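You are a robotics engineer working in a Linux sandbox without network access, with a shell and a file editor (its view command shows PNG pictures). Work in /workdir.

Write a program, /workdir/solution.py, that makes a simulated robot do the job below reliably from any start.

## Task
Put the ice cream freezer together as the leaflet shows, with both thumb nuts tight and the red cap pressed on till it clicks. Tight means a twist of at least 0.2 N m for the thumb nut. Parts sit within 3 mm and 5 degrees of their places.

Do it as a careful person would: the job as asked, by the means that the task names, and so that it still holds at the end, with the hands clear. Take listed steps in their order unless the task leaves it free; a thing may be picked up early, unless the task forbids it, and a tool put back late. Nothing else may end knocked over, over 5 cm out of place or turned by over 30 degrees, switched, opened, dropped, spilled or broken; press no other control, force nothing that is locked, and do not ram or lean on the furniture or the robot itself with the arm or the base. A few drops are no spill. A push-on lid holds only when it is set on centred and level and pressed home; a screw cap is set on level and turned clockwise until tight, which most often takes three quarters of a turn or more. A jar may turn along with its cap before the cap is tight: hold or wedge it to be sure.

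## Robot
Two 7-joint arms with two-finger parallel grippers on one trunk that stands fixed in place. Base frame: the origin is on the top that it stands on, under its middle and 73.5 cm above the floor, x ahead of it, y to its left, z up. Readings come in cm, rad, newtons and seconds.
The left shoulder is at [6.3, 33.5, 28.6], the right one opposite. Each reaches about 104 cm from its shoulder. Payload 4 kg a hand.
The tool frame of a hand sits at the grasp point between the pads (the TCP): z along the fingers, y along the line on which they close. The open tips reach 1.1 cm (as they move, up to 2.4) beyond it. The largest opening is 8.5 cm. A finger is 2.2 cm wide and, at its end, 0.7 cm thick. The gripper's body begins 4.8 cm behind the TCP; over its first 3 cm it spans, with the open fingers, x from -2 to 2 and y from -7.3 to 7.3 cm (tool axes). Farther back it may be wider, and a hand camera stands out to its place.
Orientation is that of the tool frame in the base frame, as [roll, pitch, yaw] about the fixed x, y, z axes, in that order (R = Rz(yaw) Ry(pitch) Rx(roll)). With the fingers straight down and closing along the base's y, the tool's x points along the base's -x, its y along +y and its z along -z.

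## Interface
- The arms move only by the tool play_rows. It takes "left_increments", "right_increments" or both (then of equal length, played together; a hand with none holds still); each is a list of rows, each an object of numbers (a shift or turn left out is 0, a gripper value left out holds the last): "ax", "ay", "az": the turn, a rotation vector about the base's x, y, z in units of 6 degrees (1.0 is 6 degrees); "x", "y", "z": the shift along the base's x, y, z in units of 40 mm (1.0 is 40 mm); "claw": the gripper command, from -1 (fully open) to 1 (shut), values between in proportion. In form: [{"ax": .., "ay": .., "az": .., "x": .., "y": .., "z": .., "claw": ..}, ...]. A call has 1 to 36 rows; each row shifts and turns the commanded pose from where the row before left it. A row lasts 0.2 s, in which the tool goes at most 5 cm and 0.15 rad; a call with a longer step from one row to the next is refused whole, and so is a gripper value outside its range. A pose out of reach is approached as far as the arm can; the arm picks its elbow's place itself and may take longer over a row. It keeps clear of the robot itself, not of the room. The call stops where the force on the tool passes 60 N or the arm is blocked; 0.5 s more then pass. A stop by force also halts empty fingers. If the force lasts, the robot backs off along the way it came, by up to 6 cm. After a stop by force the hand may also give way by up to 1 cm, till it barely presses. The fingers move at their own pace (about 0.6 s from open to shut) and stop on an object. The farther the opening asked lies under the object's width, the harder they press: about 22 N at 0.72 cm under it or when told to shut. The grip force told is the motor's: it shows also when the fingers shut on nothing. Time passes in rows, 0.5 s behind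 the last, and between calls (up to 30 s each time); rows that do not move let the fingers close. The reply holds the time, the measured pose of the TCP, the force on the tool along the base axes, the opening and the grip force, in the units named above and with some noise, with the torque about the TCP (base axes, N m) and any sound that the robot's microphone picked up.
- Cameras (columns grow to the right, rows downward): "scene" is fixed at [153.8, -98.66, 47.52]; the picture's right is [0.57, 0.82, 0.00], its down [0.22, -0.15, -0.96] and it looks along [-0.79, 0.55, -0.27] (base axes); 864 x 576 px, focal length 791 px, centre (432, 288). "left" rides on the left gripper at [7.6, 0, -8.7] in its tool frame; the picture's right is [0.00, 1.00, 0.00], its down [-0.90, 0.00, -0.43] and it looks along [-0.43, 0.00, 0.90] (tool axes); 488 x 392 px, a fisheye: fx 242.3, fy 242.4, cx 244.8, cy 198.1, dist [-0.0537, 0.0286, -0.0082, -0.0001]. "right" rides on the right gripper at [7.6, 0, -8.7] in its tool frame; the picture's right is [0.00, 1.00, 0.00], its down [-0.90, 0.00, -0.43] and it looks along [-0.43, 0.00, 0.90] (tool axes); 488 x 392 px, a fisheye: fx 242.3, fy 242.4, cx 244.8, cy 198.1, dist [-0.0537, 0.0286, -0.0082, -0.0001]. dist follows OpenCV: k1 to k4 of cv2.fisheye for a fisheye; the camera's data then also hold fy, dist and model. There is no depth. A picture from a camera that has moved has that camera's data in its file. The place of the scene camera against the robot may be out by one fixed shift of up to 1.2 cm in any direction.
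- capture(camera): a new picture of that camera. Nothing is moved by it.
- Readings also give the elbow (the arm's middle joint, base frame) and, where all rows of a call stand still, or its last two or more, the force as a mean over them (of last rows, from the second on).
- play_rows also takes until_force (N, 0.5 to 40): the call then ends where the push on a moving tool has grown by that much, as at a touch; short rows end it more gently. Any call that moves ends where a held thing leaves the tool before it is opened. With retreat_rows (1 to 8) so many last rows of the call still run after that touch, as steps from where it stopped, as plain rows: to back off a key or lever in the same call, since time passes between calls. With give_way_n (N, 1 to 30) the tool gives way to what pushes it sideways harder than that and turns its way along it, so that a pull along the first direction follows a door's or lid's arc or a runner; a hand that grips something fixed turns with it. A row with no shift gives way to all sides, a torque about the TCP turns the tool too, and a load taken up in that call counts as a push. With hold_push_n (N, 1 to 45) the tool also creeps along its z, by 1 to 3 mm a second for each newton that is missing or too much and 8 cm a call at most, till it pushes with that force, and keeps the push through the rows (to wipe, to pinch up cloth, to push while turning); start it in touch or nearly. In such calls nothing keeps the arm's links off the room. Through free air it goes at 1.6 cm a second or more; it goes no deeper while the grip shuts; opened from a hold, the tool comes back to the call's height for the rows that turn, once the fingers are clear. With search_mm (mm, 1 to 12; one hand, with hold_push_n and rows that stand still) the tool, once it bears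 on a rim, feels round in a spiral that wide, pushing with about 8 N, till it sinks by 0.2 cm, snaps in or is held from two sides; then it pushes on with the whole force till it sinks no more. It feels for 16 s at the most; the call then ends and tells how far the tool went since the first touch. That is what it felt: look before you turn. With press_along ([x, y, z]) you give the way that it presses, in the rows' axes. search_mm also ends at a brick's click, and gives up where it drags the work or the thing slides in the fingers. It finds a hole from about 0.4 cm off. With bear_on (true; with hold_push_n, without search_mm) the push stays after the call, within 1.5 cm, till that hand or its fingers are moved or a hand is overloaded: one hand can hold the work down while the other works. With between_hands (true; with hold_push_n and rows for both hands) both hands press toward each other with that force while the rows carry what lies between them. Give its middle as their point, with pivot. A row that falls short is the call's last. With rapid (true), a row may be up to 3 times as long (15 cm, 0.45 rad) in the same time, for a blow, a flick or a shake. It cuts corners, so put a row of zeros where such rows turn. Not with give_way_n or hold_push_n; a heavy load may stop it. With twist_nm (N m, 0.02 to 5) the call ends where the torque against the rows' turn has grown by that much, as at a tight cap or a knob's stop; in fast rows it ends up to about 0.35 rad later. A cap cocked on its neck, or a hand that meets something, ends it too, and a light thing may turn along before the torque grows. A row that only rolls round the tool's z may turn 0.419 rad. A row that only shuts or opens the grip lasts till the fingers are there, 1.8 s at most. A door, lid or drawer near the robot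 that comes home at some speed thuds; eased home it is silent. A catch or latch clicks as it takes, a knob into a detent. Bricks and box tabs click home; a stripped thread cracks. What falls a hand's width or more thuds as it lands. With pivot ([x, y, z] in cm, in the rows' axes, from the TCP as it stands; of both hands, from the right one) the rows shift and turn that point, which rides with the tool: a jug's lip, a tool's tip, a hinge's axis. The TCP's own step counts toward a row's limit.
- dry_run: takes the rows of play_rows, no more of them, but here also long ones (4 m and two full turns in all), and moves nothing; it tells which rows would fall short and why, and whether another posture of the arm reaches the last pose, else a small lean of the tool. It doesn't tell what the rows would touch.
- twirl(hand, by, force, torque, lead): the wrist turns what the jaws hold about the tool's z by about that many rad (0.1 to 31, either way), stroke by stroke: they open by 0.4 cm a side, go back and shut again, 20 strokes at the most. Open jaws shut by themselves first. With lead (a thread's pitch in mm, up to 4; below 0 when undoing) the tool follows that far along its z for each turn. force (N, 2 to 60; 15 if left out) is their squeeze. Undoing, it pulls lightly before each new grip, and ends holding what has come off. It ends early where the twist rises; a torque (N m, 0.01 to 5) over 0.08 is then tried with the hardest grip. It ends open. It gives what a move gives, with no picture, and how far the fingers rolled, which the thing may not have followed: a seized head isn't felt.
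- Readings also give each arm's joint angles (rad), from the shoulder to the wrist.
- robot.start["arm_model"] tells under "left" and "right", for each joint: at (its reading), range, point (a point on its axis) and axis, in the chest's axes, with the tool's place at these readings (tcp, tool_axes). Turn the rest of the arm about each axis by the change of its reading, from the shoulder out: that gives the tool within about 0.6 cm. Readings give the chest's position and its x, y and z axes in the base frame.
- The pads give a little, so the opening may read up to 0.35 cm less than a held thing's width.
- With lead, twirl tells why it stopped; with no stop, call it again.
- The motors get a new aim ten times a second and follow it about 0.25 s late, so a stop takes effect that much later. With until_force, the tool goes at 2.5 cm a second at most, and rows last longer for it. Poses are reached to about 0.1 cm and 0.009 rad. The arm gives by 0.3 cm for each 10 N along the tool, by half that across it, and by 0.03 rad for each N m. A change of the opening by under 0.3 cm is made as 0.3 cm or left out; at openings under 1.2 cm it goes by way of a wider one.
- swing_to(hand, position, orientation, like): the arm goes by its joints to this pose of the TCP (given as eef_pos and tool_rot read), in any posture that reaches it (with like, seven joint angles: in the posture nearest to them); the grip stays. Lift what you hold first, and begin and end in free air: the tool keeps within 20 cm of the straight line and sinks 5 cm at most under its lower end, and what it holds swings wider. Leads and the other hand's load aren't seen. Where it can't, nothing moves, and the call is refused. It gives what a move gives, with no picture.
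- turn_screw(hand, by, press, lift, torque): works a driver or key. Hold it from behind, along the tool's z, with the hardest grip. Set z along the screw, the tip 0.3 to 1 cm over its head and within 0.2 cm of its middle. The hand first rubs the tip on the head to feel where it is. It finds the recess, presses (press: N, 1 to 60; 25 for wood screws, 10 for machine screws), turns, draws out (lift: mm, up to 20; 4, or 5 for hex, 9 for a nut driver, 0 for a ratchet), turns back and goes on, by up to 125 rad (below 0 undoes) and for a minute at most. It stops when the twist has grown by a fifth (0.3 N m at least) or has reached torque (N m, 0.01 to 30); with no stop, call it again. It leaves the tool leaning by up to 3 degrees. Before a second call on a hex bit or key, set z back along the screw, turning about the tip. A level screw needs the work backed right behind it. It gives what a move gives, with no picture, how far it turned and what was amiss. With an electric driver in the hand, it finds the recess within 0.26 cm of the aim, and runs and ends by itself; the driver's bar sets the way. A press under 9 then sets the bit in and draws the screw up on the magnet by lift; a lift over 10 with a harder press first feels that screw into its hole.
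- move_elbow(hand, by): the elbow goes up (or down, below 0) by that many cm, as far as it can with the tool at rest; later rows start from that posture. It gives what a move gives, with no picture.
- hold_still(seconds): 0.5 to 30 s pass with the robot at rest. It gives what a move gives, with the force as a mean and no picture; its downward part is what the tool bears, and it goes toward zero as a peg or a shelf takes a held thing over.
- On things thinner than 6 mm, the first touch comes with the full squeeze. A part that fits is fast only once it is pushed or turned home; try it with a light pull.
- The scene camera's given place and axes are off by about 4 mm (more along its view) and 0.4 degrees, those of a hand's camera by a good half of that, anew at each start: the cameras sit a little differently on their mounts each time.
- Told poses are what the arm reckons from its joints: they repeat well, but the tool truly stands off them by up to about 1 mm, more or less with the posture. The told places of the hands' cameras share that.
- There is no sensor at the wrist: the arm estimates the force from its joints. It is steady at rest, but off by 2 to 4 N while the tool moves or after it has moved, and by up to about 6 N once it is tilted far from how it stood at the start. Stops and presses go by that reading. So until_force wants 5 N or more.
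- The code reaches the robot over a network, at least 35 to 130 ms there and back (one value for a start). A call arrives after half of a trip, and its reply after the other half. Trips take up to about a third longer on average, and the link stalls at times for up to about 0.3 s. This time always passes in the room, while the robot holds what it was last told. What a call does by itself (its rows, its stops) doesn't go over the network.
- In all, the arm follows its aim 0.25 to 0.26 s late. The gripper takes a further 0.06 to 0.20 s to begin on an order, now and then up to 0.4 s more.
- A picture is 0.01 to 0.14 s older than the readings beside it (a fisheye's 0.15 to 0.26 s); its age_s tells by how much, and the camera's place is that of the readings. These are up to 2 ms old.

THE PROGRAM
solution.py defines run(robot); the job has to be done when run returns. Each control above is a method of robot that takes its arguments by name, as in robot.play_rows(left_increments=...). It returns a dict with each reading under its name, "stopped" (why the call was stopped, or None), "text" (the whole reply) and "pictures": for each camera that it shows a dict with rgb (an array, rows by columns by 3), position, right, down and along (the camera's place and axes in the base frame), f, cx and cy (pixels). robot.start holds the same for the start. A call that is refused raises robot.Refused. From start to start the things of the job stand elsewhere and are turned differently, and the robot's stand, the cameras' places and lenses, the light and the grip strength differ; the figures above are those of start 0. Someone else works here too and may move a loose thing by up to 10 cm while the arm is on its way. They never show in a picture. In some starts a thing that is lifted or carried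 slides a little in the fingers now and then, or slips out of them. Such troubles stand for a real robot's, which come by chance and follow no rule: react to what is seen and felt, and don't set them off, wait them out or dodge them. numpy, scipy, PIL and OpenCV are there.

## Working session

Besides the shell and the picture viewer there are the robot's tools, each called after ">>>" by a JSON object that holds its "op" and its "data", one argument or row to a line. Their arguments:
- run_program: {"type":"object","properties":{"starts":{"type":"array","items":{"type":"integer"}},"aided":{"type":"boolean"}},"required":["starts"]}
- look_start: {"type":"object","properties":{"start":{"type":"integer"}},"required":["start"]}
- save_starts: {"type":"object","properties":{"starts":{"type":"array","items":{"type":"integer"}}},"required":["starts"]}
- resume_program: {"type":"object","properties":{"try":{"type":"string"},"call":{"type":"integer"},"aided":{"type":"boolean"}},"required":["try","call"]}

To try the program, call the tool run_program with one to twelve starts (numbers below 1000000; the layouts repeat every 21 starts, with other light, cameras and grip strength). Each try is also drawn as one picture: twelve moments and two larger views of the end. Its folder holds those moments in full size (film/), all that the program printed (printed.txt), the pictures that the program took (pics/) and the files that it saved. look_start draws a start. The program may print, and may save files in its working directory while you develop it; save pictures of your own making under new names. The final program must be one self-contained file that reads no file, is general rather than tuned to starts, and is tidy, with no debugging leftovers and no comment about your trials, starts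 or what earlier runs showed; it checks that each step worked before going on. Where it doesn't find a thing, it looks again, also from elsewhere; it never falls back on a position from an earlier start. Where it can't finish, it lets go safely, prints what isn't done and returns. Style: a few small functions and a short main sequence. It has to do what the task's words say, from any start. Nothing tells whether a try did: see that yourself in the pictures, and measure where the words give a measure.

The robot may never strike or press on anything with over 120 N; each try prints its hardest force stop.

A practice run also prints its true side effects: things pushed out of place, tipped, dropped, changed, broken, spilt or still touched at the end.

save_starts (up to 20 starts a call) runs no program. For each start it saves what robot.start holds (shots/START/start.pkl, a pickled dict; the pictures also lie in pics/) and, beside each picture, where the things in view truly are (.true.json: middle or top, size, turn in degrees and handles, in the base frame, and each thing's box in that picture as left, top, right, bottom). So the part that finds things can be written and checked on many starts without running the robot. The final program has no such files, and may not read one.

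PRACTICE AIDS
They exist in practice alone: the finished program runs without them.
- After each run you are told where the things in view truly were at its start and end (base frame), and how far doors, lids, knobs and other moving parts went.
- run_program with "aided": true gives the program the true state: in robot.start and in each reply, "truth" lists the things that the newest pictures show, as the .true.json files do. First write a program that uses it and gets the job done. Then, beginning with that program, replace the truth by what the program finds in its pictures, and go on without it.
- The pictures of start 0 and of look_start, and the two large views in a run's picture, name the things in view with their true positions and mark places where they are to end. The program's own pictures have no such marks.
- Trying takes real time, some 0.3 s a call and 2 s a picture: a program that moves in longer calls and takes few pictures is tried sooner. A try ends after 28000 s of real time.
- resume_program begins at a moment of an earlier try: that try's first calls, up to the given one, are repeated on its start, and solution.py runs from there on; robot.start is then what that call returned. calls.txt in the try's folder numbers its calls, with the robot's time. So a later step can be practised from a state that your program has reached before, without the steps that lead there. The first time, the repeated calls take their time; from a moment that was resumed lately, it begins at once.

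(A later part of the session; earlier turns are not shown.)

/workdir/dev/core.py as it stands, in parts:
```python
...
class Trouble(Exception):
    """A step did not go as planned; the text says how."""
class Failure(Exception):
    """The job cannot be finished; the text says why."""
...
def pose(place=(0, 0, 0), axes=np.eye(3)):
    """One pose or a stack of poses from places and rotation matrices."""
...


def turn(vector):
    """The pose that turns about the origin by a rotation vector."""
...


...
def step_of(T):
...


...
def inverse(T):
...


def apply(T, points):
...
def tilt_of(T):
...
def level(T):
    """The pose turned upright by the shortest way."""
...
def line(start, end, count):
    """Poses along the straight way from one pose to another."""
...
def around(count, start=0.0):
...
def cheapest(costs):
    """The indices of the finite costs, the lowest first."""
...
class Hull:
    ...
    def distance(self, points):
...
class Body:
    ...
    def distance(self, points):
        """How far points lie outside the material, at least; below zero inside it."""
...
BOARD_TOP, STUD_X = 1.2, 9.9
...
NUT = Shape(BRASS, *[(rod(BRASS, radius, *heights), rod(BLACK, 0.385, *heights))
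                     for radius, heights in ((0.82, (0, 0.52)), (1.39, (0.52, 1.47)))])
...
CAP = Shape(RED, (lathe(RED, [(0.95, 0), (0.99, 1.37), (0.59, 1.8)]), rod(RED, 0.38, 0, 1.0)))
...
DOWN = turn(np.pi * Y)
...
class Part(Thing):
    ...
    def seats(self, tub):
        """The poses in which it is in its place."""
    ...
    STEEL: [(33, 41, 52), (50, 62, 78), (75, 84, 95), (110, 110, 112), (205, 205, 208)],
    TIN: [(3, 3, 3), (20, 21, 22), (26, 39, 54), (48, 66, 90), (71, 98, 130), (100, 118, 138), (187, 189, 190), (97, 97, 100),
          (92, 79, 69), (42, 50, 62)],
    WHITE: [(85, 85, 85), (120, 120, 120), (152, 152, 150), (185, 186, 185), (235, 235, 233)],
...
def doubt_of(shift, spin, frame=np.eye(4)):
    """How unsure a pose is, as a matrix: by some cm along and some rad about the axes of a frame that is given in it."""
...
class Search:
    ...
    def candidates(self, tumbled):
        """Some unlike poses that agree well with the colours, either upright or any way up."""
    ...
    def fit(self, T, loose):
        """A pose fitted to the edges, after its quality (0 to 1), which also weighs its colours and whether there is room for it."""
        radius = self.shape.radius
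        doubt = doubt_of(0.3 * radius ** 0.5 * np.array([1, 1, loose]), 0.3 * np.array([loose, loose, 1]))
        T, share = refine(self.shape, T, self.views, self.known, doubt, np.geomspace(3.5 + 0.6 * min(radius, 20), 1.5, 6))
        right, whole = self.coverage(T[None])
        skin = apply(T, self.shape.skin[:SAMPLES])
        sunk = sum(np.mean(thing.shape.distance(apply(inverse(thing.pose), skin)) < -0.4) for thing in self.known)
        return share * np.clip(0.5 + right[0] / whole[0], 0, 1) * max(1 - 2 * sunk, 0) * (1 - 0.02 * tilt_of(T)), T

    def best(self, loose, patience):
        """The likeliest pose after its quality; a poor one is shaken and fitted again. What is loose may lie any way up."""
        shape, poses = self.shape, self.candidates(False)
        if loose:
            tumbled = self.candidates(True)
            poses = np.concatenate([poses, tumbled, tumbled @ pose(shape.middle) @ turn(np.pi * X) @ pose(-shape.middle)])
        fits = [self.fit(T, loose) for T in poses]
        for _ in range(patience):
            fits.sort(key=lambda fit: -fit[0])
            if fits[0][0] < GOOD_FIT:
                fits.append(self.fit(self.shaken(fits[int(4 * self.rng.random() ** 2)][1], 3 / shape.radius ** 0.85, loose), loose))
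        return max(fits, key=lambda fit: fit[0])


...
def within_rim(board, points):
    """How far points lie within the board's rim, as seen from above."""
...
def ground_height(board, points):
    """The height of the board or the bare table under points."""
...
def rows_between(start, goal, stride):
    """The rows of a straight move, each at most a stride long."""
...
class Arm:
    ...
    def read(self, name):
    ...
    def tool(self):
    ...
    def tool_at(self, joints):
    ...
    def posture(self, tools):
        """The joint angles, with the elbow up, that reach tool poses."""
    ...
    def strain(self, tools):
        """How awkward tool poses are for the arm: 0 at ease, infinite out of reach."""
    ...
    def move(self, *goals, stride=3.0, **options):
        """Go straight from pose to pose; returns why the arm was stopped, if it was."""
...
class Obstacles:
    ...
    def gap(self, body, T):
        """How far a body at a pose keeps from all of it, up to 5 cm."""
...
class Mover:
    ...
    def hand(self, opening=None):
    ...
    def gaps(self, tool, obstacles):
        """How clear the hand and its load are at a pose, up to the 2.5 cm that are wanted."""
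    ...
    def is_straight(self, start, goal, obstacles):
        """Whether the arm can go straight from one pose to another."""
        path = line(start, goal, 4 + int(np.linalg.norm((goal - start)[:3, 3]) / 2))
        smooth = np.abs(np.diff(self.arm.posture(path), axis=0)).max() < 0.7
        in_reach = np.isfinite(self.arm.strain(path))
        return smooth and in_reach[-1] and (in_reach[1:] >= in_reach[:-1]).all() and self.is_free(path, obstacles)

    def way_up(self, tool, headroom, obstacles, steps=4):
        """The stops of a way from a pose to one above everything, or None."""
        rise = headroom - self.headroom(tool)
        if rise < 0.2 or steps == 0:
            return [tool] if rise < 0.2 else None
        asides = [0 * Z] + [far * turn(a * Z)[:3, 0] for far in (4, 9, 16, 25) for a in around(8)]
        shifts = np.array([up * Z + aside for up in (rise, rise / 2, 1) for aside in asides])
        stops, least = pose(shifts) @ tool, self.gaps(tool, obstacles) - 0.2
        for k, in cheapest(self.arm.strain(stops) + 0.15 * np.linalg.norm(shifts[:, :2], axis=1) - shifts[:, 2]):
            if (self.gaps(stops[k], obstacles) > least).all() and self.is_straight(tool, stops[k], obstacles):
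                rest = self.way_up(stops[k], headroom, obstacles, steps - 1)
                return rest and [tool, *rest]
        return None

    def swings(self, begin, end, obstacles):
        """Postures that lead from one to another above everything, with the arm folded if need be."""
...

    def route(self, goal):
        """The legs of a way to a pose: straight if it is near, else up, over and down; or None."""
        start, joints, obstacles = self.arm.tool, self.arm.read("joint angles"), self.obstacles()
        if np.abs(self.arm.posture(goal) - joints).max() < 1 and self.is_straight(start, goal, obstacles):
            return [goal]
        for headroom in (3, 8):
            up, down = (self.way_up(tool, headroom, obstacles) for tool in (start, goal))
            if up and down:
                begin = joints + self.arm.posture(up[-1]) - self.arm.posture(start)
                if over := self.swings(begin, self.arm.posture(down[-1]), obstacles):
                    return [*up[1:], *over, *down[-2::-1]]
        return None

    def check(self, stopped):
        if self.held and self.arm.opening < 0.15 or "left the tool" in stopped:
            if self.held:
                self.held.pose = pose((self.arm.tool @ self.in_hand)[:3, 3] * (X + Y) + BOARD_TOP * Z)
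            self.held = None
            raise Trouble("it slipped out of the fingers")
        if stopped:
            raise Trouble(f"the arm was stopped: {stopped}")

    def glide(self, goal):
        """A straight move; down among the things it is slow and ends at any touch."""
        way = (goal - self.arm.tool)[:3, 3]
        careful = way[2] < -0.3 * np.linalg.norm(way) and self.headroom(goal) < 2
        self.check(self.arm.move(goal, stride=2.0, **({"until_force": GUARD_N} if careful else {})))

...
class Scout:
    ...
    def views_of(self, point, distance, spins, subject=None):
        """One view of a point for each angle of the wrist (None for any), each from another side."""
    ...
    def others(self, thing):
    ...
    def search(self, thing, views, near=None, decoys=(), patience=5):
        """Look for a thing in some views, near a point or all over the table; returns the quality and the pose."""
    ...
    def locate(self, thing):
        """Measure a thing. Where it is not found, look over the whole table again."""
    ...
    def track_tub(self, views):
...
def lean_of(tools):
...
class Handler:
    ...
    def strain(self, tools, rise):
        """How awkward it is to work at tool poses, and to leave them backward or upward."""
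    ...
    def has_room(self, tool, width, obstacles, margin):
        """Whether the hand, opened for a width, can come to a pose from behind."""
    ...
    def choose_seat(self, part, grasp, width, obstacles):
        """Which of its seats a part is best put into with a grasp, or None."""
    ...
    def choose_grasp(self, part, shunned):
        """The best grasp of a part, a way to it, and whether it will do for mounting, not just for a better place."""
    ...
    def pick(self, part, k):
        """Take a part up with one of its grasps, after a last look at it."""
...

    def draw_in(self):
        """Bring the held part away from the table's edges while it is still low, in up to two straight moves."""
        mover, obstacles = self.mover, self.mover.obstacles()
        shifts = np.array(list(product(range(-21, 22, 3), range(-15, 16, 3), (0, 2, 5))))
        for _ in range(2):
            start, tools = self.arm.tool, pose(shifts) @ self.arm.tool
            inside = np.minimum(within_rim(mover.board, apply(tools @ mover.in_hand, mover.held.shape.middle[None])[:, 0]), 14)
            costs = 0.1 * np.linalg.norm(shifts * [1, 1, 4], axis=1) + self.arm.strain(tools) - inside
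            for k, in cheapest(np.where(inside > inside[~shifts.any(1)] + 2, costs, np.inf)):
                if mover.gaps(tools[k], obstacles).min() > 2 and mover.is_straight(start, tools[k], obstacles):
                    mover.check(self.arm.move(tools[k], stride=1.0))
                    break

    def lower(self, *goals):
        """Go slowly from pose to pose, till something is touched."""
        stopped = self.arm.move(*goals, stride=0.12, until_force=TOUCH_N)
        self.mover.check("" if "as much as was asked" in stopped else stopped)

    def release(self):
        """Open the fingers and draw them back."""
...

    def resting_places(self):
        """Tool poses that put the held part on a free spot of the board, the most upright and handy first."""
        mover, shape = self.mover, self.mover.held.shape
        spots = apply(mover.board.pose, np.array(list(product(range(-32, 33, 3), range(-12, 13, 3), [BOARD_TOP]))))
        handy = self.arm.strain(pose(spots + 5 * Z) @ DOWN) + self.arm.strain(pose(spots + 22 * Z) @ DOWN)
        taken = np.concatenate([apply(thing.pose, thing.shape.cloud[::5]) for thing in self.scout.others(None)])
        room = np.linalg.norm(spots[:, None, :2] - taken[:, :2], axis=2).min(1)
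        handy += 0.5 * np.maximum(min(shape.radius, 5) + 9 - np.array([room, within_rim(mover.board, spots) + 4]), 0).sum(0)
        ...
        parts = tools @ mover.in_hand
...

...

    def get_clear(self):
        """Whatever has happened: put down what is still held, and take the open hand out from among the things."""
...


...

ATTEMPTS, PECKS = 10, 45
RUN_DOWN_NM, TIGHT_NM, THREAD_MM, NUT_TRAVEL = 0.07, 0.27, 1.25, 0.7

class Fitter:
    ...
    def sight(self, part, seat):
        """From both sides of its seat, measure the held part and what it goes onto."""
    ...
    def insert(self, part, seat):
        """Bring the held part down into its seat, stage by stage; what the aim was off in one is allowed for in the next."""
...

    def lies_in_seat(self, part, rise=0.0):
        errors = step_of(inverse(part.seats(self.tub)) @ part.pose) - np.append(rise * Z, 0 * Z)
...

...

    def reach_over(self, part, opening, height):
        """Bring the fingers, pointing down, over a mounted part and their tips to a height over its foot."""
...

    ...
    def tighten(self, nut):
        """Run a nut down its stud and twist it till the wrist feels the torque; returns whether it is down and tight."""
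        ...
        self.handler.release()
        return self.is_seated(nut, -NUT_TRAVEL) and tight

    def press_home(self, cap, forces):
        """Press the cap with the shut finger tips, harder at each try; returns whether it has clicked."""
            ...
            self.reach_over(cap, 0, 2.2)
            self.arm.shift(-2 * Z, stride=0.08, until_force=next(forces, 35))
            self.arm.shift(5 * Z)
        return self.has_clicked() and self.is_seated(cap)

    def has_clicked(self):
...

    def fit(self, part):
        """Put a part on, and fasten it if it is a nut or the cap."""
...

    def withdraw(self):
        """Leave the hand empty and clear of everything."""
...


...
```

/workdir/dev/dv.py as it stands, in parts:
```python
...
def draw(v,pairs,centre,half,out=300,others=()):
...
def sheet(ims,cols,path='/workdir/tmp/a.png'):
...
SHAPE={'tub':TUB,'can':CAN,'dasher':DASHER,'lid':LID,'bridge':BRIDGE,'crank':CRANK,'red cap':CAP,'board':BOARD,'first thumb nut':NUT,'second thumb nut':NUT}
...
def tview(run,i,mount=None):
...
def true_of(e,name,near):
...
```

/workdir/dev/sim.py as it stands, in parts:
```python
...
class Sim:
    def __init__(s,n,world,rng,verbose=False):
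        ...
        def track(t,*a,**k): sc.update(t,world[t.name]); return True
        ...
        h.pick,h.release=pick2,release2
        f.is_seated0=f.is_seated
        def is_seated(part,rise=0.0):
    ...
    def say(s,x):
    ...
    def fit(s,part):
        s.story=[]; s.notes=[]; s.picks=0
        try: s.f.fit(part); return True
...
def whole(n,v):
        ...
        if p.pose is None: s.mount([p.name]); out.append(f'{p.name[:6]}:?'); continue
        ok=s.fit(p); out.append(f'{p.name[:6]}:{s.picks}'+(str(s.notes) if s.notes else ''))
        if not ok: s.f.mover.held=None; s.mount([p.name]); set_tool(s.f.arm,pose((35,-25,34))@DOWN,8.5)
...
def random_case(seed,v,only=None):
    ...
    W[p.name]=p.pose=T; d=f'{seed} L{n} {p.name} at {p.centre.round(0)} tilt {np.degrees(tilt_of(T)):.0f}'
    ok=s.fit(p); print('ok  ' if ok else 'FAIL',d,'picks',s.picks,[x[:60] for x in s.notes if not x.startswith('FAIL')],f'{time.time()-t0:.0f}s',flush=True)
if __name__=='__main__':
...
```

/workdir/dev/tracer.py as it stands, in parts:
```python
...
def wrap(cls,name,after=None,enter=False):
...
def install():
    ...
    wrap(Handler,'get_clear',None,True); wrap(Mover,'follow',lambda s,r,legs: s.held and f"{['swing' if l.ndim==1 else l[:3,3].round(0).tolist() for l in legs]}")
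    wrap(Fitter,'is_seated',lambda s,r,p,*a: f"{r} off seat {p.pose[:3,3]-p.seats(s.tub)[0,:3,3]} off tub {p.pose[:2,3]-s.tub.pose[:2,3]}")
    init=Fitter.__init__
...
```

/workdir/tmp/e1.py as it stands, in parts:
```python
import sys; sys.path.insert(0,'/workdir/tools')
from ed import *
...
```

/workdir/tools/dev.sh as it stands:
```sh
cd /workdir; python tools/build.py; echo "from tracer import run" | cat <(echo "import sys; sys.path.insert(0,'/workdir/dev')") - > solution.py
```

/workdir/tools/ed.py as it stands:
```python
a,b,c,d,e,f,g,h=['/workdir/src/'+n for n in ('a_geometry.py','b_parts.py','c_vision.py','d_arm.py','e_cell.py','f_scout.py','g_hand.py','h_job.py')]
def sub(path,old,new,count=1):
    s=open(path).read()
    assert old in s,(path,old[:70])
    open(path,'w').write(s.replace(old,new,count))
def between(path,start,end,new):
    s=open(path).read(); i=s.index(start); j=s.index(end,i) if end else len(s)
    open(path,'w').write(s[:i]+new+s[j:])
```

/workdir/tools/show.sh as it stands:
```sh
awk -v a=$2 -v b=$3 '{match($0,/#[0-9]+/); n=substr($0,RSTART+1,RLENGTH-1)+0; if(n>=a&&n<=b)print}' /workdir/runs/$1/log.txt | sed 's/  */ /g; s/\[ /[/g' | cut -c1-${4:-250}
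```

```bash
cd /workdir && cat > tools/picks.py <<'EOF'
import glob,re,sys,collections
T=collections.defaultdict(lambda:[0,0]); rows=[]
for pat in sys.argv[1:]:
  for d in sorted(glob.glob('/workdir/runs/'+pat)):
    try: L=open(d+'/log.txt').read().splitlines()
    except: continue
    idx=[i for i,l in enumerate(L) if 'choose_grasp' in l and 'cost' in l]+[len(L)]; seq=[]
    for a,b in zip(idx,idx[1:]):
        m=re.search(r'cost (\S+) lean (\d+) tool tilt (\d+)',L[a]); blk=L[a:b]; name=[l for l in blk if '> pick' in l][0].split('pick ')[1]
        if any('no longer' in l or 'did not close' in l for l in blk): continue
        slip=any('~' in l and 'left the tool' in l for l in blk) or any('slipped' in l for l in blk) and not any('DROP' in l for l in blk)
        k=name.split()[-1]; T[k,m[1]][0]+=1; T[k,m[1]][1]+=slip; seq.append(k[:2]+('' if m[1]=='0.0' else m[1])+('!' if slip else ''))
    if any('!' in s for s in seq): print(d.split('/')[-1],' '.join(seq))
for k in sorted(T): print(k,T[k],end='; ')
EOF
python tools/picks.py '031*' '032*' '034*'
```

```text
031_start13 ca da li1.2 br nu nu! nu cr3.0! cr3.0 cr5.4 cr ca
031_start6 ca da da li1.2! li1.2 br br nu nu1.2 cr5.4 cr5.4 cr3.0 cr1.2 ca
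031_start9 ca! ca da li1.2 br nu nu cr ca
032_start21 ca da li2.4! li2.4 li! li br nu nu cr8.4 cr5.4 cr ca
032_start25 ca da li2.4 li br nu nu nu cr6.0!
032_start26 ca da li2.4! li2.4! li2.4 li br nu nu2.4 nu cr3.0 cr ca
032_start29 ca! da li4.2 li br4.2! br4.2 br nu! nu nu cr ca
032_start37 ca da li1.2 br3.0 br nu nu! nu5.4 nu2.4 nu cr1.2 cr ca
032_start40 ca da4.2 da li2.4 li br nu!
032_start41 ca da8.4 da li2.4 li br! br nu nu cr! cr3.0 cr ca1.2
034_start1 ca ca da5.4!
034_start10 ca! ca da da li3.0 li br nu! nu5.4! nu2.4 nu2.4!
034_start13 ca da! da li1.2 li br nu nu cr3.0 cr1.2 ca ca
034_start3 ca da5.4 da li2.4 li1.2 li br nu1.2 nu nu2.4! nu5.4! nu5.4 nu! nu5.4 nu nu cr cr
('bridge', '0.0') [32, 1]; ('bridge', '1.2') [3, 0]; ('bridge', '2.4') [1, 0]; ('bridge', '3.0') [4, 0]; ('bridge', '4.2') [4, 1]; ('can', '0.0') [45, 3]; ('can', '1.2') [2, 0]; ('can', '3.0') [1, 0]; ('cap', '0.0') [18, 0]; ('cap', '1.2') [1, 0]; ('cap', '2.4') [1, 0]; ('crank', '0.0') [22, 1]; ('crank', '1.2') [4, 0]; ('crank', '3.0') [9, 1]; ('crank', '4.2') [1, 0]; ('crank', '5.4') [5, 0]; ('crank', '6.0') [1, 1]; ('crank', '8.4') [2, 0]; ('dasher', '0.0') [37, 1]; ('dasher', '2.4') [1, 0]; ('dasher', '4.2') [3, 0]; ('dasher', '5.4') [4, 1]; ('dasher', '8.4') [1, 0]; ('lid', '0.0') [24, 1]; ('lid', '1.2') [13, 1]; ('lid', '2.4') [18, 3]; ('lid', '3.0') [1, 0]; ('lid', '4.2') [1, 0]; ('nut', '0.0') [60, 6]; ('nut', '1.2') [8, 0]; ('nut', '2.4') [6, 2]; ('nut', '3.0') [1, 0]; ('nut', '5.4') [5, 2]; 
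```

```bash
cd /workdir/dev && python - <<'EOF'
from mock import *
ims=[]
for run,idx,name in (('034_start6',(17,18,19),'can'),('034_start14',(17,18,19),'can'),('034_start2',(169,170,171),'second thumb nut'),('034_start3',(113,114,115),'second thumb nut')):
    for i in idx:
        v=tview(run,i); t=true_of(v.e,name,(60,-24,2)); half=1.5*SHAPE[name].radius*242/np.linalg.norm(t['centre']-v.eye)+6
        ims.append(draw(v,[],t['centre'],half,230))
sheet(ims,6)
EOF
bash ../tools/show.sh 034_start2 801 858 200 | grep -v "lower\|follow" | cut -c1-190
```

```text
[2041.6 1658 #801] search q 0.43 fit 0.66/76 p169-171 second thumb nut [59.16 -23.68 2.35] tilt 38.2 yaw -134.5 | err [0.26 0.22 0.35] true tilt 180 yaw -128.0
[2069.2 1671 #814] search q 0.58 fit 0.63/16 p172-174 second thumb nut [58.84 -23.86 1.57] tilt 3.8 yaw -150.7 | err [-0.06 0.04 -0.43] true tilt 180 yaw -128.0
[2069.2 1672 #814] choose_grasp (np.int64(4314), True) cost 1.2 lean 15 tool tilt 15 q [0.1 0.9 0. 1.3 -0.2 1.1 -0.7]
[2069.2 1672 #814] > pick second thumb nut
[2091.3 1679 #822] track True fit 0.71/1 p175 second thumb nut [58.9 -23.9 1.57] tilt 0.0 yaw -150.7 | err [-0. 0. -0.43] true tilt 180 yaw -128.0
[2101.2 1684 #828] gauge_load fits [0.51 0.53 0.54] p176 in hand [0.39 -0.02 3.09] z [-15.2 1.15] second thumb nut [58.91 -24.02 4.49] tilt 0.9 yaw -147.3 | err [0.01 -0.02 -0.41] true tilt 
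[2101.2 1684 #828] pick opening 2.59
[2101.2 1684 #828] > sight second thumb nut
[2112.9 1693 #837] gauge_load fits [0.63 0.66 0.67] p178 in hand [0.39 -0.02 3.09] z [-15.19 0.9 ] second thumb nut [42.07 -12.27 23.19] tilt 0.4 yaw -137.9 | err [-0.03 0.03 -0.41] true til
[2112.9 1693 #837] track True fit 0.70/1 p178 tub [49.92 -15.72 9.96] tilt 0.2 yaw -2.2 | err [0.02 0.08 -0.04] true tilt 0 yaw -2.0
[2112.9 1694 #837] track True fit 0.51/21 p178 tub [49.94 -15.71 9.96] tilt 0.2 yaw -2.2 | err [0.04 0.09 -0.04] true tilt 0 yaw -2.0
[2112.9 1694 #837] > insert second thumb nut
[2127.7 1703 #845] ~ play_rows ['heard: thud'] 
[2137.5 1707 #852] track True fit 0.79/1 p180 tub [49.93 -15.72 9.96] tilt 0.2 yaw -2.0 | err [0.03 0.08 -0.04] true tilt 0 yaw -2.0
[2137.5 1708 #852] track False fit 0.28/21 p180 second thumb nut [40.01 -15.32 18.83] tilt 0.2 yaw -137.1 | err [3.71 -3.52 16.83] true tilt 0 yaw -68.0
[2146.3 1712 #858] track True fit 0.84/1 p182 tub [49.89 -15.74 9.96] tilt 0.2 yaw -2.1 | err [-0.01 0.06 -0.04] true tilt 0 yaw -2.0
[2146.3 1713 #858] track True fit 0.32/21 p182 second thumb nut [40.04 -15.48 18.97] tilt 1.4 yaw -135.2 | err [3.74 -3.68 16.97] true tilt 0 yaw -68.0
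[2146.3 1713 #858] is_seated True off seat [0.06 -0.11 0.14] off tub [-9.87 0.23]
[2146.3 1713 #858] > tighten second thumb nut
```

View /workdir/tmp/a.png

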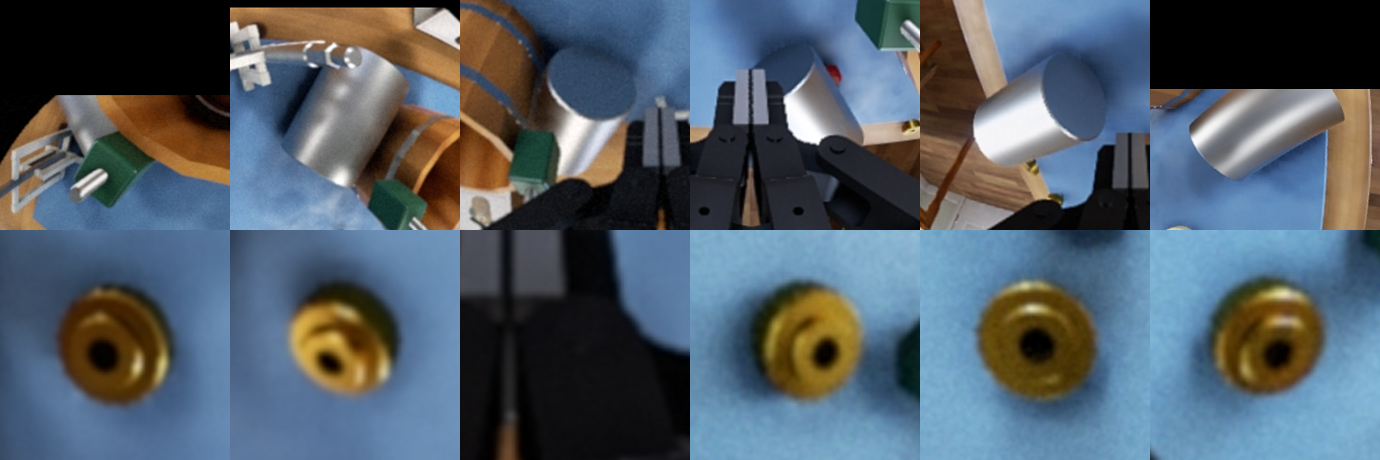

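```bash
cd /workdir && python - <<'EOF'
import glob,re,collections,numpy as np
T=collections.defaultdict(list); Zs=collections.defaultdict(list); G=collections.defaultdict(list)
for d in sorted(glob.glob('runs/03[124]_*')):
    L=open(d+'/log.txt').read().splitlines()
    for a,b in zip(L,L[1:]):
        if 'is_seated' in b and 'track' in a:
            m=re.search(r'fit (\S+)/\d+ p\d+ (.*?) \[.*err \[([^\]]*)\]',a)
            if m and np.linalg.norm(np.array(m[3].split(),float))<0.6 and 'True' in b:
                k=m[2].split()[-1]; T[k].append(float(m[1])); Zs[k].append(float(re.search(r'off seat \[([^\]]*)\]',b)[1].split()[2]))
    for l in L:
        m=re.search(r'search q (\S+) .* p\d+-\d+ (.*?) \[.*err \[([^\]]*)\]',l)
        if m and float(m[1])>0.4:
            e=np.array(m[3].split(),float)
            if np.linalg.norm(e[:2])<0.4: G[m[2].split()[-1]].append(e[2])
for k in T: print(k,len(T[k]),np.sort(T[k])[:6],'dz',np.percentile(Zs[k],[0,5,45,55,95,100]).round(2),'search z err',np.percentile(G[k],[0,2,10,50,90,98,100]).round(2))
EOF
```

```text
can 34 [0.6  0.63 0.64 0.66 0.68 0.68] dz [-0.05 -0.02  0.06  0.06  0.17  0.17] search z err [-0.15 -0.14 -0.06  0.01  0.06  0.1   0.12]
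dasher 31 [0.38 0.42 0.43 0.43 0.45 0.47] dz [-0.17 -0.14 -0.08 -0.05  0.03  0.06] search z err [-0.26 -0.16 -0.1  -0.04  0.14  0.31  0.4 ]
lid 31 [0.62 0.7  0.71 0.71 0.72 0.72] dz [-0.09 -0.02  0.06  0.06  0.14  0.14] search z err [-0.18 -0.15 -0.1  -0.04  0.02  0.05  0.13]
bridge 30 [0.64 0.65 0.66 0.66 0.67 0.67] dz [-0.14 -0.12 -0.05 -0.04  0.03  0.05] search z err [-0.28 -0.18 -0.12 -0.05 -0.01  0.02  0.04]
nut 109 [0.45 0.47 0.52 0.52 0.52 0.52] dz [-0.77 -0.71 -0.54 -0.04  0.1   0.15] search z err [-0.59 -0.4  -0.18 -0.1   0.01  0.08  0.35]
crank 21 [0.41 0.41 0.44 0.47 0.47 0.47] dz [-0.21 -0.2  -0.06 -0.05  0.04  0.19] search z err [-0.36 -0.21 -0.12 -0.05  0.12  0.15  0.18]
cap 36 [0.55 0.55 0.56 0.57 0.57 0.58] dz [-0.19 -0.16 -0.08 -0.07  0.04  0.13] search z err [-0.14 -0.1  -0.07 -0.02  0.04  0.06  0.07]
```

```bash
cd /workdir && cat > /tmp/e4.py <<'EOF'
import sys; sys.path.insert(0,'/workdir/tools')
from ed import *
# vision
sub(c,'''(100, 118, 138), (187, 189, 190), (97, 97, 100),
          (92, 79, 69), (42, 50, 62)],''','''(100, 118, 138), (170, 175, 182), (252, 252, 255),
          (160, 157, 152), (97, 97, 100), (92, 79, 69), (42, 50, 62)],''')
sub(c,'''        sunk = sum(np.mean(thing.shape.distance(apply(inverse(thing.pose), skin)) < -0.4) for thing in self.known)
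''','''        gaps = [thing.shape.distance(apply(inverse(thing.pose), skin)) for thing in (self.board, *self.known)]
        sunk = np.mean(np.min([skin[:, 2], *gaps], 0) < -0.3)
''')
sub(c,'''            tumbled = self.candidates(True)
            poses = np.concatenate([poses, tumbled, tumbled @ pose(shape.middle) @ turn(np.pi * X) @ pose(-shape.middle)])
''','''            poses = np.concatenate([poses, self.candidates(True)])
            poses = np.concatenate([poses, poses @ pose(shape.middle) @ turn(np.pi * X) @ pose(-shape.middle)])
''')
# motion
sub(e,'''        path = line(start, goal, 4 + int(np.linalg.norm((goal - start)[:3, 3]) / 2))
''','''        path = line(start, goal, 3 + len(rows_between(start, goal, 2.0)))
''')
sub(e,'''    def way_up(self, tool,''','''    def exposure(self, tools):
        """How far the load is, at tool poses, out of the board's middle, where it would be safe if it fell."""
        if not self.held:
            return 0
        return np.maximum(14 - within_rim(self.board, apply(tools @ self.in_hand, self.held.shape.middle[None])[..., 0, :]), 0)

    def way_up(self, tool,''')
sub(e,'''        for k, in cheapest(self.arm.strain(stops) + 0.15 * np.linalg.norm(shifts[:, :2], axis=1) - shifts[:, 2]):
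''','''        for k, in cheapest(self.arm.strain(stops) + self.exposure(stops) + 0.15 * np.hypot(*shifts.T[:2]) - shifts[:, 2]):
''')
between(e,'    def route(self, goal):','    def check(self, stopped):','''    def low_route(self, goal):
        """The legs of a way to a pose that is straight or rises only a little; or None."""
        start, obstacles = self.arm.tool, self.obstacles()
        for stops in ([goal], *([pose(rise * Z) @ start, pose(rise * Z) @ goal, goal] for rise in (4, 9))):
            if all(self.is_straight(*leg, obstacles) for leg in zip([start, *stops], stops)):
                return stops
        return None

    def route(self, goal):
        """The legs of a way to a pose, or None. A far one leads up, over and down; a load is swung only if it has to be."""
        start, joints, obstacles = self.arm.tool, self.arm.read("joint angles"), self.obstacles()
        if (self.held or np.abs(self.arm.posture(goal) - joints).max() < 1) and (legs := self.low_route(goal)):
            return legs
        for headroom in (3, 8):
            up, down = (self.way_up(tool, headroom, obstacles) for tool in (start, goal))
            if up and down and self.held and self.is_straight(up[-1], down[-1], obstacles):
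                return [*up[1:], *down[::-1]]
            if up and down:
                begin = joints + self.arm.posture(up[-1]) - self.arm.posture(start)
                if over := self.swings(begin, self.arm.posture(down[-1]), obstacles):
                    return [*up[1:], *over, *down[-2::-1]]
        return None

''')
sub(e,'''        """A straight move; down among the things it is slow and ends at any touch."""''','''        """A straight move, gentle with a load; down among the things it is slow and ends at any touch."""''')
sub(e,'''self.arm.move(goal, stride=2.0, **(''','''self.arm.move(goal, stride=1.0 if self.held else 2.0, **(''')
between(g,'    def draw_in(self):','    def lower(self, *goals):','''    def draw_in(self):
        """Bring the held part away from the table's edges while it is still low, in up to two straight moves."""
        mover, obstacles = self.mover, self.mover.obstacles()
        shifts = np.array(list(product(range(-21, 22, 3), range(-15, 16, 3), (0, 2, 5))))
        for _ in range(2):
            start, tools = self.arm.tool, pose(shifts) @ self.arm.tool
            gains = mover.exposure(start) - mover.exposure(tools)
            costs = 0.1 * np.linalg.norm(shifts * [1, 1, 4], axis=1) + self.arm.strain(tools) - gains
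            for k, in cheapest(np.where(gains > 2, costs, np.inf)):
                if mover.gaps(tools[k], obstacles).min() > 2 and mover.is_straight(start, tools[k], obstacles):
                    mover.glide(tools[k])
                    break

''')
between(g,'    def resting_places(self):','    def get_clear(self):','''    def free_spots(self):
        """Some spots of the board for the held part, and a cost for each: they should be near, roomy and easy to reach."""
        mover, shape = self.mover, self.mover.held.shape
        spots = apply(mover.board.pose, np.array(list(product(range(-32, 33, 3), range(-12, 13, 3), [BOARD_TOP]))))
        taken = np.concatenate([apply(thing.pose, thing.shape.cloud[::5]) for thing in self.scout.others(None)])
        room = np.array([np.linalg.norm(spots[:, None, :2] - taken[:, :2], axis=2).min(1), within_rim(mover.board, spots) + 4])
        costs = (self.strain(pose(spots + (2 * shape.middle[2] + 2) * Z) @ DOWN, 4) + 0.08 * np.linalg.norm(spots - self.arm.tool[:3, 3], axis=1)
                 + 0.5 * np.maximum(min(shape.radius, 5) + 9 - room, 0).sum(0))
        return spots[np.argsort(costs)[:30]], np.sort(costs)[:30]

    def resting_places(self):
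        """Tool poses that put the held part on a free spot, as upright as can be, and a cost for each."""
        mover, shape, (spots, spot_costs) = self.mover, self.mover.held.shape, self.free_spots()
        upright = pose(axes=(level(self.arm.tool @ mover.in_hand) @ inverse(mover.in_hand))[:3, :3])
        tips = turn(np.outer(np.linspace(0, 1, 7), step_of(level(upright @ DOWN) @ inverse(upright @ DOWN))[3:]))
        tools = turn(around(12)[:, None, None] * Z) @ tips @ upright
        parts = tools @ mover.in_hand
        lowest = apply(parts, shape.corners)[..., 2].min(-1)
        drop = np.maximum(lowest + 0.25 - apply(tools, mover.hand().corners)[..., 2].min(-1), 0)
        offsets = -apply(parts, shape.middle[None])[..., 0, :] * (X + Y) + (drop - lowest)[..., None] * Z
        tools = pose(spots[:, None, None] + offsets) @ tools
        return tools, spot_costs[:, None, None] + self.strain(tools, 5) + lean_of(tools) ** 2 + 8 * tilt_of(parts) + 3 * drop

    def is_vacant(self, tool, obstacles):
        """Whether the held part would stand free and wholly on the board at a tool pose, with room for the hand."""
        mover, place = self.mover, tool @ self.mover.in_hand
        return (ground_height(mover.board, apply(place, mover.held.shape.corners)).all()
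                and obstacles.gap(mover.held.shape, pose(3 * Z) @ place) > 2.5 and self.has_room(tool, self.arm.opening, obstacles, 0.05))

    def set_down(self):
        """Stand the held part on the board. Of about equally good places, one with a low way to it is taken."""
        (tools, costs), obstacles = self.resting_places(), self.mover.obstacles()
        vacant = list(islice((k for k in islice(cheapest(costs), 600) if self.is_vacant(tools[k], obstacles)), 120))
        for planner, extra_cost in ((self.mover.low_route, 2.5), (self.mover.route, np.inf)):
            for k in vacant:
                if costs[k] < costs[vacant[0]] + extra_cost and (legs := planner(pose(4 * Z) @ tools[k])):
                    self.mover.follow(legs)
                    self.lower(pose(-0.1 * Z) @ tools[k])
                    return self.release()
        raise Trouble("there is no place to set it down")

''')
# job
between(h,'    def lies_in_seat(self','    def reach_over(self','''    def seat_error(self, part):
        """The shift and the turn from the nearest of a part's seats to where it is."""
        errors = step_of(inverse(part.seats(self.tub)) @ part.pose)
        return errors[np.abs(errors[:, 5]).argmin()]

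    def lies_in_seat(self, part):
        error, travel = self.seat_error(part), NUT_TRAVEL * (part.shape is NUT)
        askew = np.linalg.norm(error[3:5]) > 0.12 or len(part.yaws) == 2 and abs(error[5]) > 0.08
        return np.linalg.norm(error[:2]) < 0.4 and -0.3 - travel < error[2] < 0.3 and not askew

    def check_seated(self, part):
        """Look whether a part sits in its place, and if it seems not to, again from elsewhere; returns the finding."""
        for _ in range(2):
            views = self.scout.views_of(part.pose[:3, 3] * (X + Y) + 22.5 * Z, 17, [None] * 2, part)
            self.scout.track_tub(views)
            if self.scout.track(part, views, doubt_of(0.15, (0.01, 0.01, 0.03)), least=0.35) and self.lies_in_seat(part):
                return True
        part.mounted = False
        return False

    def put_on(self, part, shunned):
        """One try to mount a part; one that lies badly is only brought to a better place. Returns whether it is on."""
        self.scout.locate(part)
        part.mounted = self.lies_in_seat(part)
        if part.mounted:
            return True
        grasp, mounts = self.handler.choose_grasp(part, shunned)
        shunned.append(part.pose @ part.grasps[grasp])
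        self.handler.pick(part, grasp)
        seat = self.handler.choose_seat(part, inverse(self.mover.in_hand), self.arm.opening, self.mover.obstacles())
        if not mounts or seat is None:
            self.handler.set_down()
            return False
        self.sight(part, seat)
        self.insert(part, seat)
        self.handler.release()
        part.mounted, part.pose[2, 3] = True, self.tub.pose[2, 3] + part.height
        return self.check_seated(part)

''')
sub(h,'''        return self.is_seated(nut, -NUT_TRAVEL) and tight
''','''        return self.check_seated(nut) and tight and self.seat_error(nut)[2] < 0.3 - NUT_TRAVEL
''')
sub(h,'''        return self.has_clicked() and self.is_seated(cap)
''','''        return self.check_seated(cap) and self.has_clicked()
''')
between(h,'    def fit(self, part):','    def withdraw(self):','''    def fasten(self, part, forces):
        """Tighten a nut or press the cap home; the other parts need nothing. Returns whether it is fast."""
        if part.shape is NUT:
            return self.tighten(part)
        return part.shape is not CAP or self.press_home(part, forces)

    def fit(self, part):
        """Put a part on and fasten it, trying again from whatever state a mishap leaves."""
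        shunned, forces, troubled = [], iter(PRESS_N), False
        self.arm.sounds.clear()
        for _ in range(ATTEMPTS):
            try:
                if troubled:
                    self.handler.get_clear()
                troubled = False
                on = self.check_seated(part) if part.mounted else self.put_on(part, shunned)
                if on and self.fasten(part, forces):
                    return
            except Trouble as trouble:
                print(f"{part.name}: {trouble}; trying again")
                troubled = True
        raise Failure(f"all tries with the {part.name} went wrong")

''')
sub(h,'''ATTEMPTS, PECKS = 10, 45
''','''ATTEMPTS, PECKS, PRESS_N = 20, 45, (15, 22, 30, 35)
''')
sub(h,'next(forces, 35)','next(forces, PRESS_N[-1])')
sub('/workdir/dev/tracer.py',"wrap(Fitter,'is_seated'","wrap(Fitter,'check_seated'")
sub('/workdir/tools/sum.py',"'is_seated'","'is_seated','check_seated'")
between('/workdir/dev/sim.py',"        f.is_seated0=f.is_seated","        clicks=","""        seated,tighten=f.check_seated,f.tighten; s.rise=0
        def check(part):
            world[part.name]=pose((f.tub.pose[2,3]+part.height+s.rise-world[part.name][2,3])*Z)@world[part.name]
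            return seated(part)
        def tighten2(nut):
            s.rise=-0.7
            try: return tighten(nut)
            finally: s.rise=0
        f.check_seated,f.tighten=check,tighten2
        follow=m.follow
        def follow2(legs):
            if m.held and legs:
                top=max(l[2,3] for l in legs if l.ndim==2) if any(l.ndim==2 for l in legs) else 99; sw=sum(l.ndim==1 for l in legs)
                ex=max([m.exposure(l) for l in legs[:-1] if l.ndim==2]+[0]); s.say(f'  carry top {top:.0f} swings {sw} exposure {ex:.0f}')
                s.carries.append(('M' if m.headroom(legs[-1] if legs[-1].ndim==2 else arm.tool_at(legs[-1]))>-4 else 'h' if sw or top>arm.tool[2,3]+16 else 'l')+'~'*sw)
            follow(legs)
        m.follow=follow2
""")
sub('/workdir/dev/sim.py',"s.story=[]; s.notes=[]; s.picks=0","s.story=[]; s.notes=[]; s.picks=0; s.carries=[]")
sub('/workdir/dev/sim.py',"{p.name[:6]}:{s.picks}'+","{p.name[:3]}:{\"\".join(s.carries)}'+")
sub('/workdir/dev/sim.py',"'picks',s.picks,","''.join(s.carries),")
EOF
python /tmp/e4.py && bash tools/dev.sh && cd dev && export OMP_NUM_THREADS=1 && (python sim.py whole "range(0,21,2)" > /tmp/r1.txt &) ; cd /workdir/dev; python sim.py whole "range(1,21,2)" > /tmp/r2.txt; sleep 12; cat /tmp/r1.txt /tmp/r2.txt
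```

```text
1455 lines
0 ile "/workdir/dev/core.py", line 1295, in sight
    self.mover.travel(hover)
    ~~~~~~~~~~~~~~~~~^^^^^^^
  File "/workdir/dev/core.py", line 948, in travel
    self.follow(self.route(goal))
    ~~~~~~~~~~~^^^^^^^^^^^^^^^^^^
  File "/workdir/dev/sim.py", line 100, in follow2
    ex=max([m.exposure(l) for l in legs[:-1] if l.ndim==2]+[0]); s.say(f'  carry top {top:.0f} swings {sw} exposure {ex:.0f}')
                                                                                                                    ^^^^^^^^
TypeError: unsupported format string passed to numpy.ndarray.__format__

2 ile "/workdir/dev/core.py", line 1295, in sight
    self.mover.travel(hover)
    ~~~~~~~~~~~~~~~~~^^^^^^^
  File "/workdir/dev/core.py", line 948, in travel
    self.follow(self.route(goal))
    ~~~~~~~~~~~^^^^^^^^^^^^^^^^^^
  File "/workdir/dev/sim.py", line 100, in follow2
    ex=max([m.exposure(l) for l in legs[:-1] if l.ndim==2]+[0]); s.say(f'  carry top {top:.0f} swings {sw} exposure {ex:.0f}')
                                                                                                                    ^^^^^^^^
TypeError: unsupported format string passed to numpy.ndarray.__format__

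4 ile "/workdir/dev/core.py", line 1295, in sight
    self.mover.travel(hover)
    ~~~~~~~~~~~~~~~~~^^^^^^^
  File "/workdir/dev/core.py", line 948, in travel
    self.follow(self.route(goal))
    ~~~~~~~~~~~^^^^^^^^^^^^^^^^^^
  File "/workdir/dev/sim.py", line 100, in follow2
    ex=max([m.exposure(l) for l in legs[:-1] if l.ndim==2]+[0]); s.say(f'  carry top {top:.0f} swings {sw} exposure {ex:.0f}')
                                                                                                                    ^^^^^^^^
TypeError: unsupported format string passed to numpy.ndarray.__format__

6 ile "/workdir/dev/core.py", line 1295, in sight
    self.mover.travel(hover)
    ~~~~~~~~~~~~~~~~~^^^^^^^
  File "/workdir/dev/core.py", line 948, in travel
    self.follow(self.route(goal))
    ~~~~~~~~~~~^^^^^^^^^^^^^^^^^^
  File "/workdir/dev/sim.py", line 100, in follow2
    ex=max([m.exposure(l) for l in legs[:-1] if l.ndim==2]+[0]); s.say(f'  carry top {top:.0f} swings {sw} exposure {ex:.0f}')
                                                                                                                    ^^^^^^^^
TypeError: unsupported format string passed to numpy.ndarray.__format__

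8 ile "/workdir/dev/core.py", line 1295, in sight
    self.mover.travel(hover)
    ~~~~~~~~~~~~~~~~~^^^^^^^
  File "/workdir/dev/core.py", line 948, in travel
    self.follow(self.route(goal))
    ~~~~~~~~~~~^^^^^^^^^^^^^^^^^^
  File "/workdir/dev/sim.py", line 100, in follow2
    ex=max([m.exposure(l) for l in legs[:-1] if l.ndim==2]+[0]); s.say(f'  carry top {top:.0f} swings {sw} exposure {ex:.0f}')
                                                                                                                    ^^^^^^^^
TypeError: unsupported format string passed to numpy.ndarray.__format__

10 ile "/workdir/dev/core.py", line 1295, in sight
    self.mover.travel(hover)
    ~~~~~~~~~~~~~~~~~^^^^^^^
  File "/workdir/dev/core.py", line 948, in travel
    self.follow(self.route(goal))
    ~~~~~~~~~~~^^^^^^^^^^^^^^^^^^
  File "/workdir/dev/sim.py", line 100, in follow2
    ex=max([m.exposure(l) for l in legs[:-1] if l.ndim==2]+[0]); s.say(f'  carry top {top:.0f} swings {sw} exposure {ex:.0f}')
                                                                                                                    ^^^^^^^^
TypeError: unsupported format string passed to numpy.ndarray.__format__

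12 ile "/workdir/dev/core.py", line 1295, in sight
    self.mover.travel(hover)
    ~~~~~~~~~~~~~~~~~^^^^^^^
  File "/workdir/dev/core.py", line 948, in travel
    self.follow(self.route(goal))
    ~~~~~~~~~~~^^^^^^^^^^^^^^^^^^
  File "/workdir/dev/sim.py", line 100, in follow2
    ex=max([m.exposure(l) for l in legs[:-1] if l.ndim==2]+[0]); s.say(f'  carry top {top:.0f} swings {sw} exposure {ex:.0f}')
                                                                                                                    ^^^^^^^^
TypeError: unsupported format string passed to numpy.ndarray.__format__

14 ile "/workdir/dev/core.py", line 1295, in sight
    self.mover.travel(hover)
    ~~~~~~~~~~~~~~~~~^^^^^^^
  File "/workdir/dev/core.py", line 948, in travel
    self.follow(self.route(goal))
    ~~~~~~~~~~~^^^^^^^^^^^^^^^^^^
  File "/workdir/dev/sim.py", line 100, in follow2
    ex=max([m.exposure(l) for l in legs[:-1] if l.ndim==2]+[0]); s.say(f'  carry top {top:.0f} swings {sw} exposure {ex:.0f}')
                                                                                                                    ^^^^^^^^
TypeError: unsupported format string passed to numpy.ndarray.__format__

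16 ile "/workdir/dev/core.py", line 1295, in sight
    self.mover.travel(hover)
    ~~~~~~~~~~~~~~~~~^^^^^^^
  File "/workdir/dev/core.py", line 948, in travel
    self.follow(self.route(goal))
    ~~~~~~~~~~~^^^^^^^^^^^^^^^^^^
  File "/workdir/dev/sim.py", line 100, in follow2
    ex=max([m.exposure(l) for l in legs[:-1] if l.ndim==2]+[0]); s.say(f'  carry top {top:.0f} swings {sw} exposure {ex:.0f}')
                                                                                                                    ^^^^^^^^
TypeError: unsupported format string passed to numpy.ndarray.__format__

18 ile "/workdir/dev/core.py", line 1295, in sight
    self.mover.travel(hover)
    ~~~~~~~~~~~~~~~~~^^^^^^^
  File "/workdir/dev/core.py", line 948, in travel
    self.follow(self.route(goal))
    ~~~~~~~~~~~^^^^^^^^^^^^^^^^^^
  File "/workdir/dev/sim.py", line 100, in follow2
    ex=max([m.exposure(l) for l in legs[:-1] if l.ndim==2]+[0]); s.say(f'  carry top {top:.0f} swings {sw} exposure {ex:.0f}')
                                                                                                                    ^^^^^^^^
TypeError: unsupported format string passed to numpy.ndarray.__format__

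20 ile "/workdir/dev/core.py", line 1295, in sight
    self.mover.travel(hover)
    ~~~~~~~~~~~~~~~~~^^^^^^^
  File "/workdir/dev/core.py", line 948, in travel
    self.follow(self.route(goal))
    ~~~~~~~~~~~^^^^^^^^^^^^^^^^^^
  File "/workdir/dev/sim.py", line 100, in follow2
    ex=max([m.exposure(l) for l in legs[:-1] if l.ndim==2]+[0]); s.say(f'  carry top {top:.0f} swings {sw} exposure {ex:.0f}')
                                                                                                                    ^^^^^^^^
TypeError: unsupported format string passed to numpy.ndarray.__format__

1 ile "/workdir/dev/core.py", line 1295, in sight
    self.mover.travel(hover)
    ~~~~~~~~~~~~~~~~~^^^^^^^
  File "/workdir/dev/core.py", line 948, in travel
    self.follow(self.route(goal))
    ~~~~~~~~~~~^^^^^^^^^^^^^^^^^^
  File "/workdir/dev/sim.py", line 100, in follow2
    ex=max([m.exposure(l) for l in legs[:-1] if l.ndim==2]+[0]); s.say(f'  carry top {top:.0f} swings {sw} exposure {ex:.0f}')
                                                                                                                    ^^^^^^^^
TypeError: unsupported format string passed to numpy.ndarray.__format__

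3 ile "/workdir/dev/core.py", line 1295, in sight
    self.mover.travel(hover)
    ~~~~~~~~~~~~~~~~~^^^^^^^
  File "/workdir/dev/core.py", line 948, in travel
    self.follow(self.route(goal))
    ~~~~~~~~~~~^^^^^^^^^^^^^^^^^^
  File "/workdir/dev/sim.py", line 100, in follow2
    ex=max([m.exposure(l) for l in legs[:-1] if l.ndim==2]+[0]); s.say(f'  carry top {top:.0f} swings {sw} exposure {ex:.0f}')
                                                                                                                    ^^^^^^^^
TypeError: unsupported format string passed to numpy.ndarray.__format__

5 ile "/workdir/dev/core.py", line 1295, in sight
    self.mover.travel(hover)
    ~~~~~~~~~~~~~~~~~^^^^^^^
  File "/workdir/dev/core.py", line 948, in travel
    self.follow(self.route(goal))
    ~~~~~~~~~~~^^^^^^^^^^^^^^^^^^
  File "/workdir/dev/sim.py", line 100, in follow2
    ex=max([m.exposure(l) for l in legs[:-1] if l.ndim==2]+[0]); s.say(f'  carry top {top:.0f} swings {sw} exposure {ex:.0f}')
                                                                                                                    ^^^^^^^^
TypeError: unsupported format string passed to numpy.ndarray.__format__

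7 ile "/workdir/dev/core.py", line 1295, in sight
    self.mover.travel(hover)
    ~~~~~~~~~~~~~~~~~^^^^^^^
  File "/workdir/dev/core.py", line 948, in travel
    self.follow(self.route(goal))
    ~~~~~~~~~~~^^^^^^^^^^^^^^^^^^
  File "/workdir/dev/sim.py", line 100, in follow2
    ex=max([m.exposure(l) for l in legs[:-1] if l.ndim==2]+[0]); s.say(f'  carry top {top:.0f} swings {sw} exposure {ex:.0f}')
                                                                                                                    ^^^^^^^^
TypeError: unsupported format string passed to numpy.ndarray.__format__

9 ile "/workdir/dev/core.py", line 1295, in sight
    self.mover.travel(hover)
    ~~~~~~~~~~~~~~~~~^^^^^^^
  File "/workdir/dev/core.py", line 948, in travel
    self.follow(self.route(goal))
    ~~~~~~~~~~~^^^^^^^^^^^^^^^^^^
  File "/workdir/dev/sim.py", line 100, in follow2
    ex=max([m.exposure(l) for l in legs[:-1] if l.ndim==2]+[0]); s.say(f'  carry top {top:.0f} swings {sw} exposure {ex:.0f}')
                                                                                                                    ^^^^^^^^
TypeError: unsupported format string passed to numpy.ndarray.__format__

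11 ile "/workdir/dev/core.py", line 1295, in sight
    self.mover.travel(hover)
    ~~~~~~~~~~~~~~~~~^^^^^^^
  File "/workdir/dev/core.py", line 948, in travel
    self.follow(self.route(goal))
    ~~~~~~~~~~~^^^^^^^^^^^^^^^^^^
  File "/workdir/dev/sim.py", line 100, in follow2
    ex=max([m.exposure(l) for l in legs[:-1] if l.ndim==2]+[0]); s.say(f'  carry top {top:.0f} swings {sw} exposure {ex:.0f}')
                                                                                                                    ^^^^^^^^
TypeError: unsupported format string passed to numpy.ndarray.__format__

13 ile "/workdir/dev/core.py", line 1295, in sight
    self.mover.travel(hover)
    ~~~~~~~~~~~~~~~~~^^^^^^^
  File "/workdir/dev/core.py", line 948, in travel
    self.follow(self.route(goal))
    ~~~~~~~~~~~^^^^^^^^^^^^^^^^^^
  File "/workdir/dev/sim.py", line 100, in follow2
    ex=max([m.exposure(l) for l in legs[:-1] if l.ndim==2]+[0]); s.say(f'  carry top {top:.0f} swings {sw} exposure {ex:.0f}')
                                                                                                                    ^^^^^^^^
TypeError: unsupported format string passed to numpy.ndarray.__format__

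15 ile "/workdir/dev/core.py", line 1295, in sight
    self.mover.travel(hover)
    ~~~~~~~~~~~~~~~~~^^^^^^^
  File "/workdir/dev/core.py", line 948, in travel
    self.follow(self.route(goal))
    ~~~~~~~~~~~^^^^^^^^^^^^^^^^^^
  File "/workdir/dev/sim.py", line 100, in follow2
    ex=max([m.exposure(l) for l in legs[:-1] if l.ndim==2]+[0]); s.say(f'  carry top {top:.0f} swings {sw} exposure {ex:.0f}')
                                                                                                                    ^^^^^^^^
TypeError: unsupported format string passed to numpy.ndarray.__format__

17 ile "/workdir/dev/core.py", line 1295, in sight
    self.mover.travel(hover)
    ~~~~~~~~~~~~~~~~~^^^^^^^
  File "/workdir/dev/core.py", line 948, in travel
    self.follow(self.route(goal))
    ~~~~~~~~~~~^^^^^^^^^^^^^^^^^^
  File "/workdir/dev/sim.py", line 100, in follow2
    ex=max([m.exposure(l) for l in legs[:-1] if l.ndim==2]+[0]); s.say(f'  carry top {top:.0f} swings {sw} exposure {ex:.0f}')
                                                                                                                    ^^^^^^^^
TypeError: unsupported format string passed to numpy.ndarray.__format__

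19 ile "/workdir/dev/core.py", line 1295, in sight
    self.mover.travel(hover)
    ~~~~~~~~~~~~~~~~~^^^^^^^
  File "/workdir/dev/core.py", line 948, in travel
    self.follow(self.route(goal))
    ~~~~~~~~~~~^^^^^^^^^^^^^^^^^^
  File "/workdir/dev/sim.py", line 100, in follow2
    ex=max([m.exposure(l) for l in legs[:-1] if l.ndim==2]+[0]); s.say(f'  carry top {top:.0f} swings {sw} exposure {ex:.0f}')
                                                                                                                    ^^^^^^^^
TypeError: unsupported format string passed to numpy.ndarray.__format__
```

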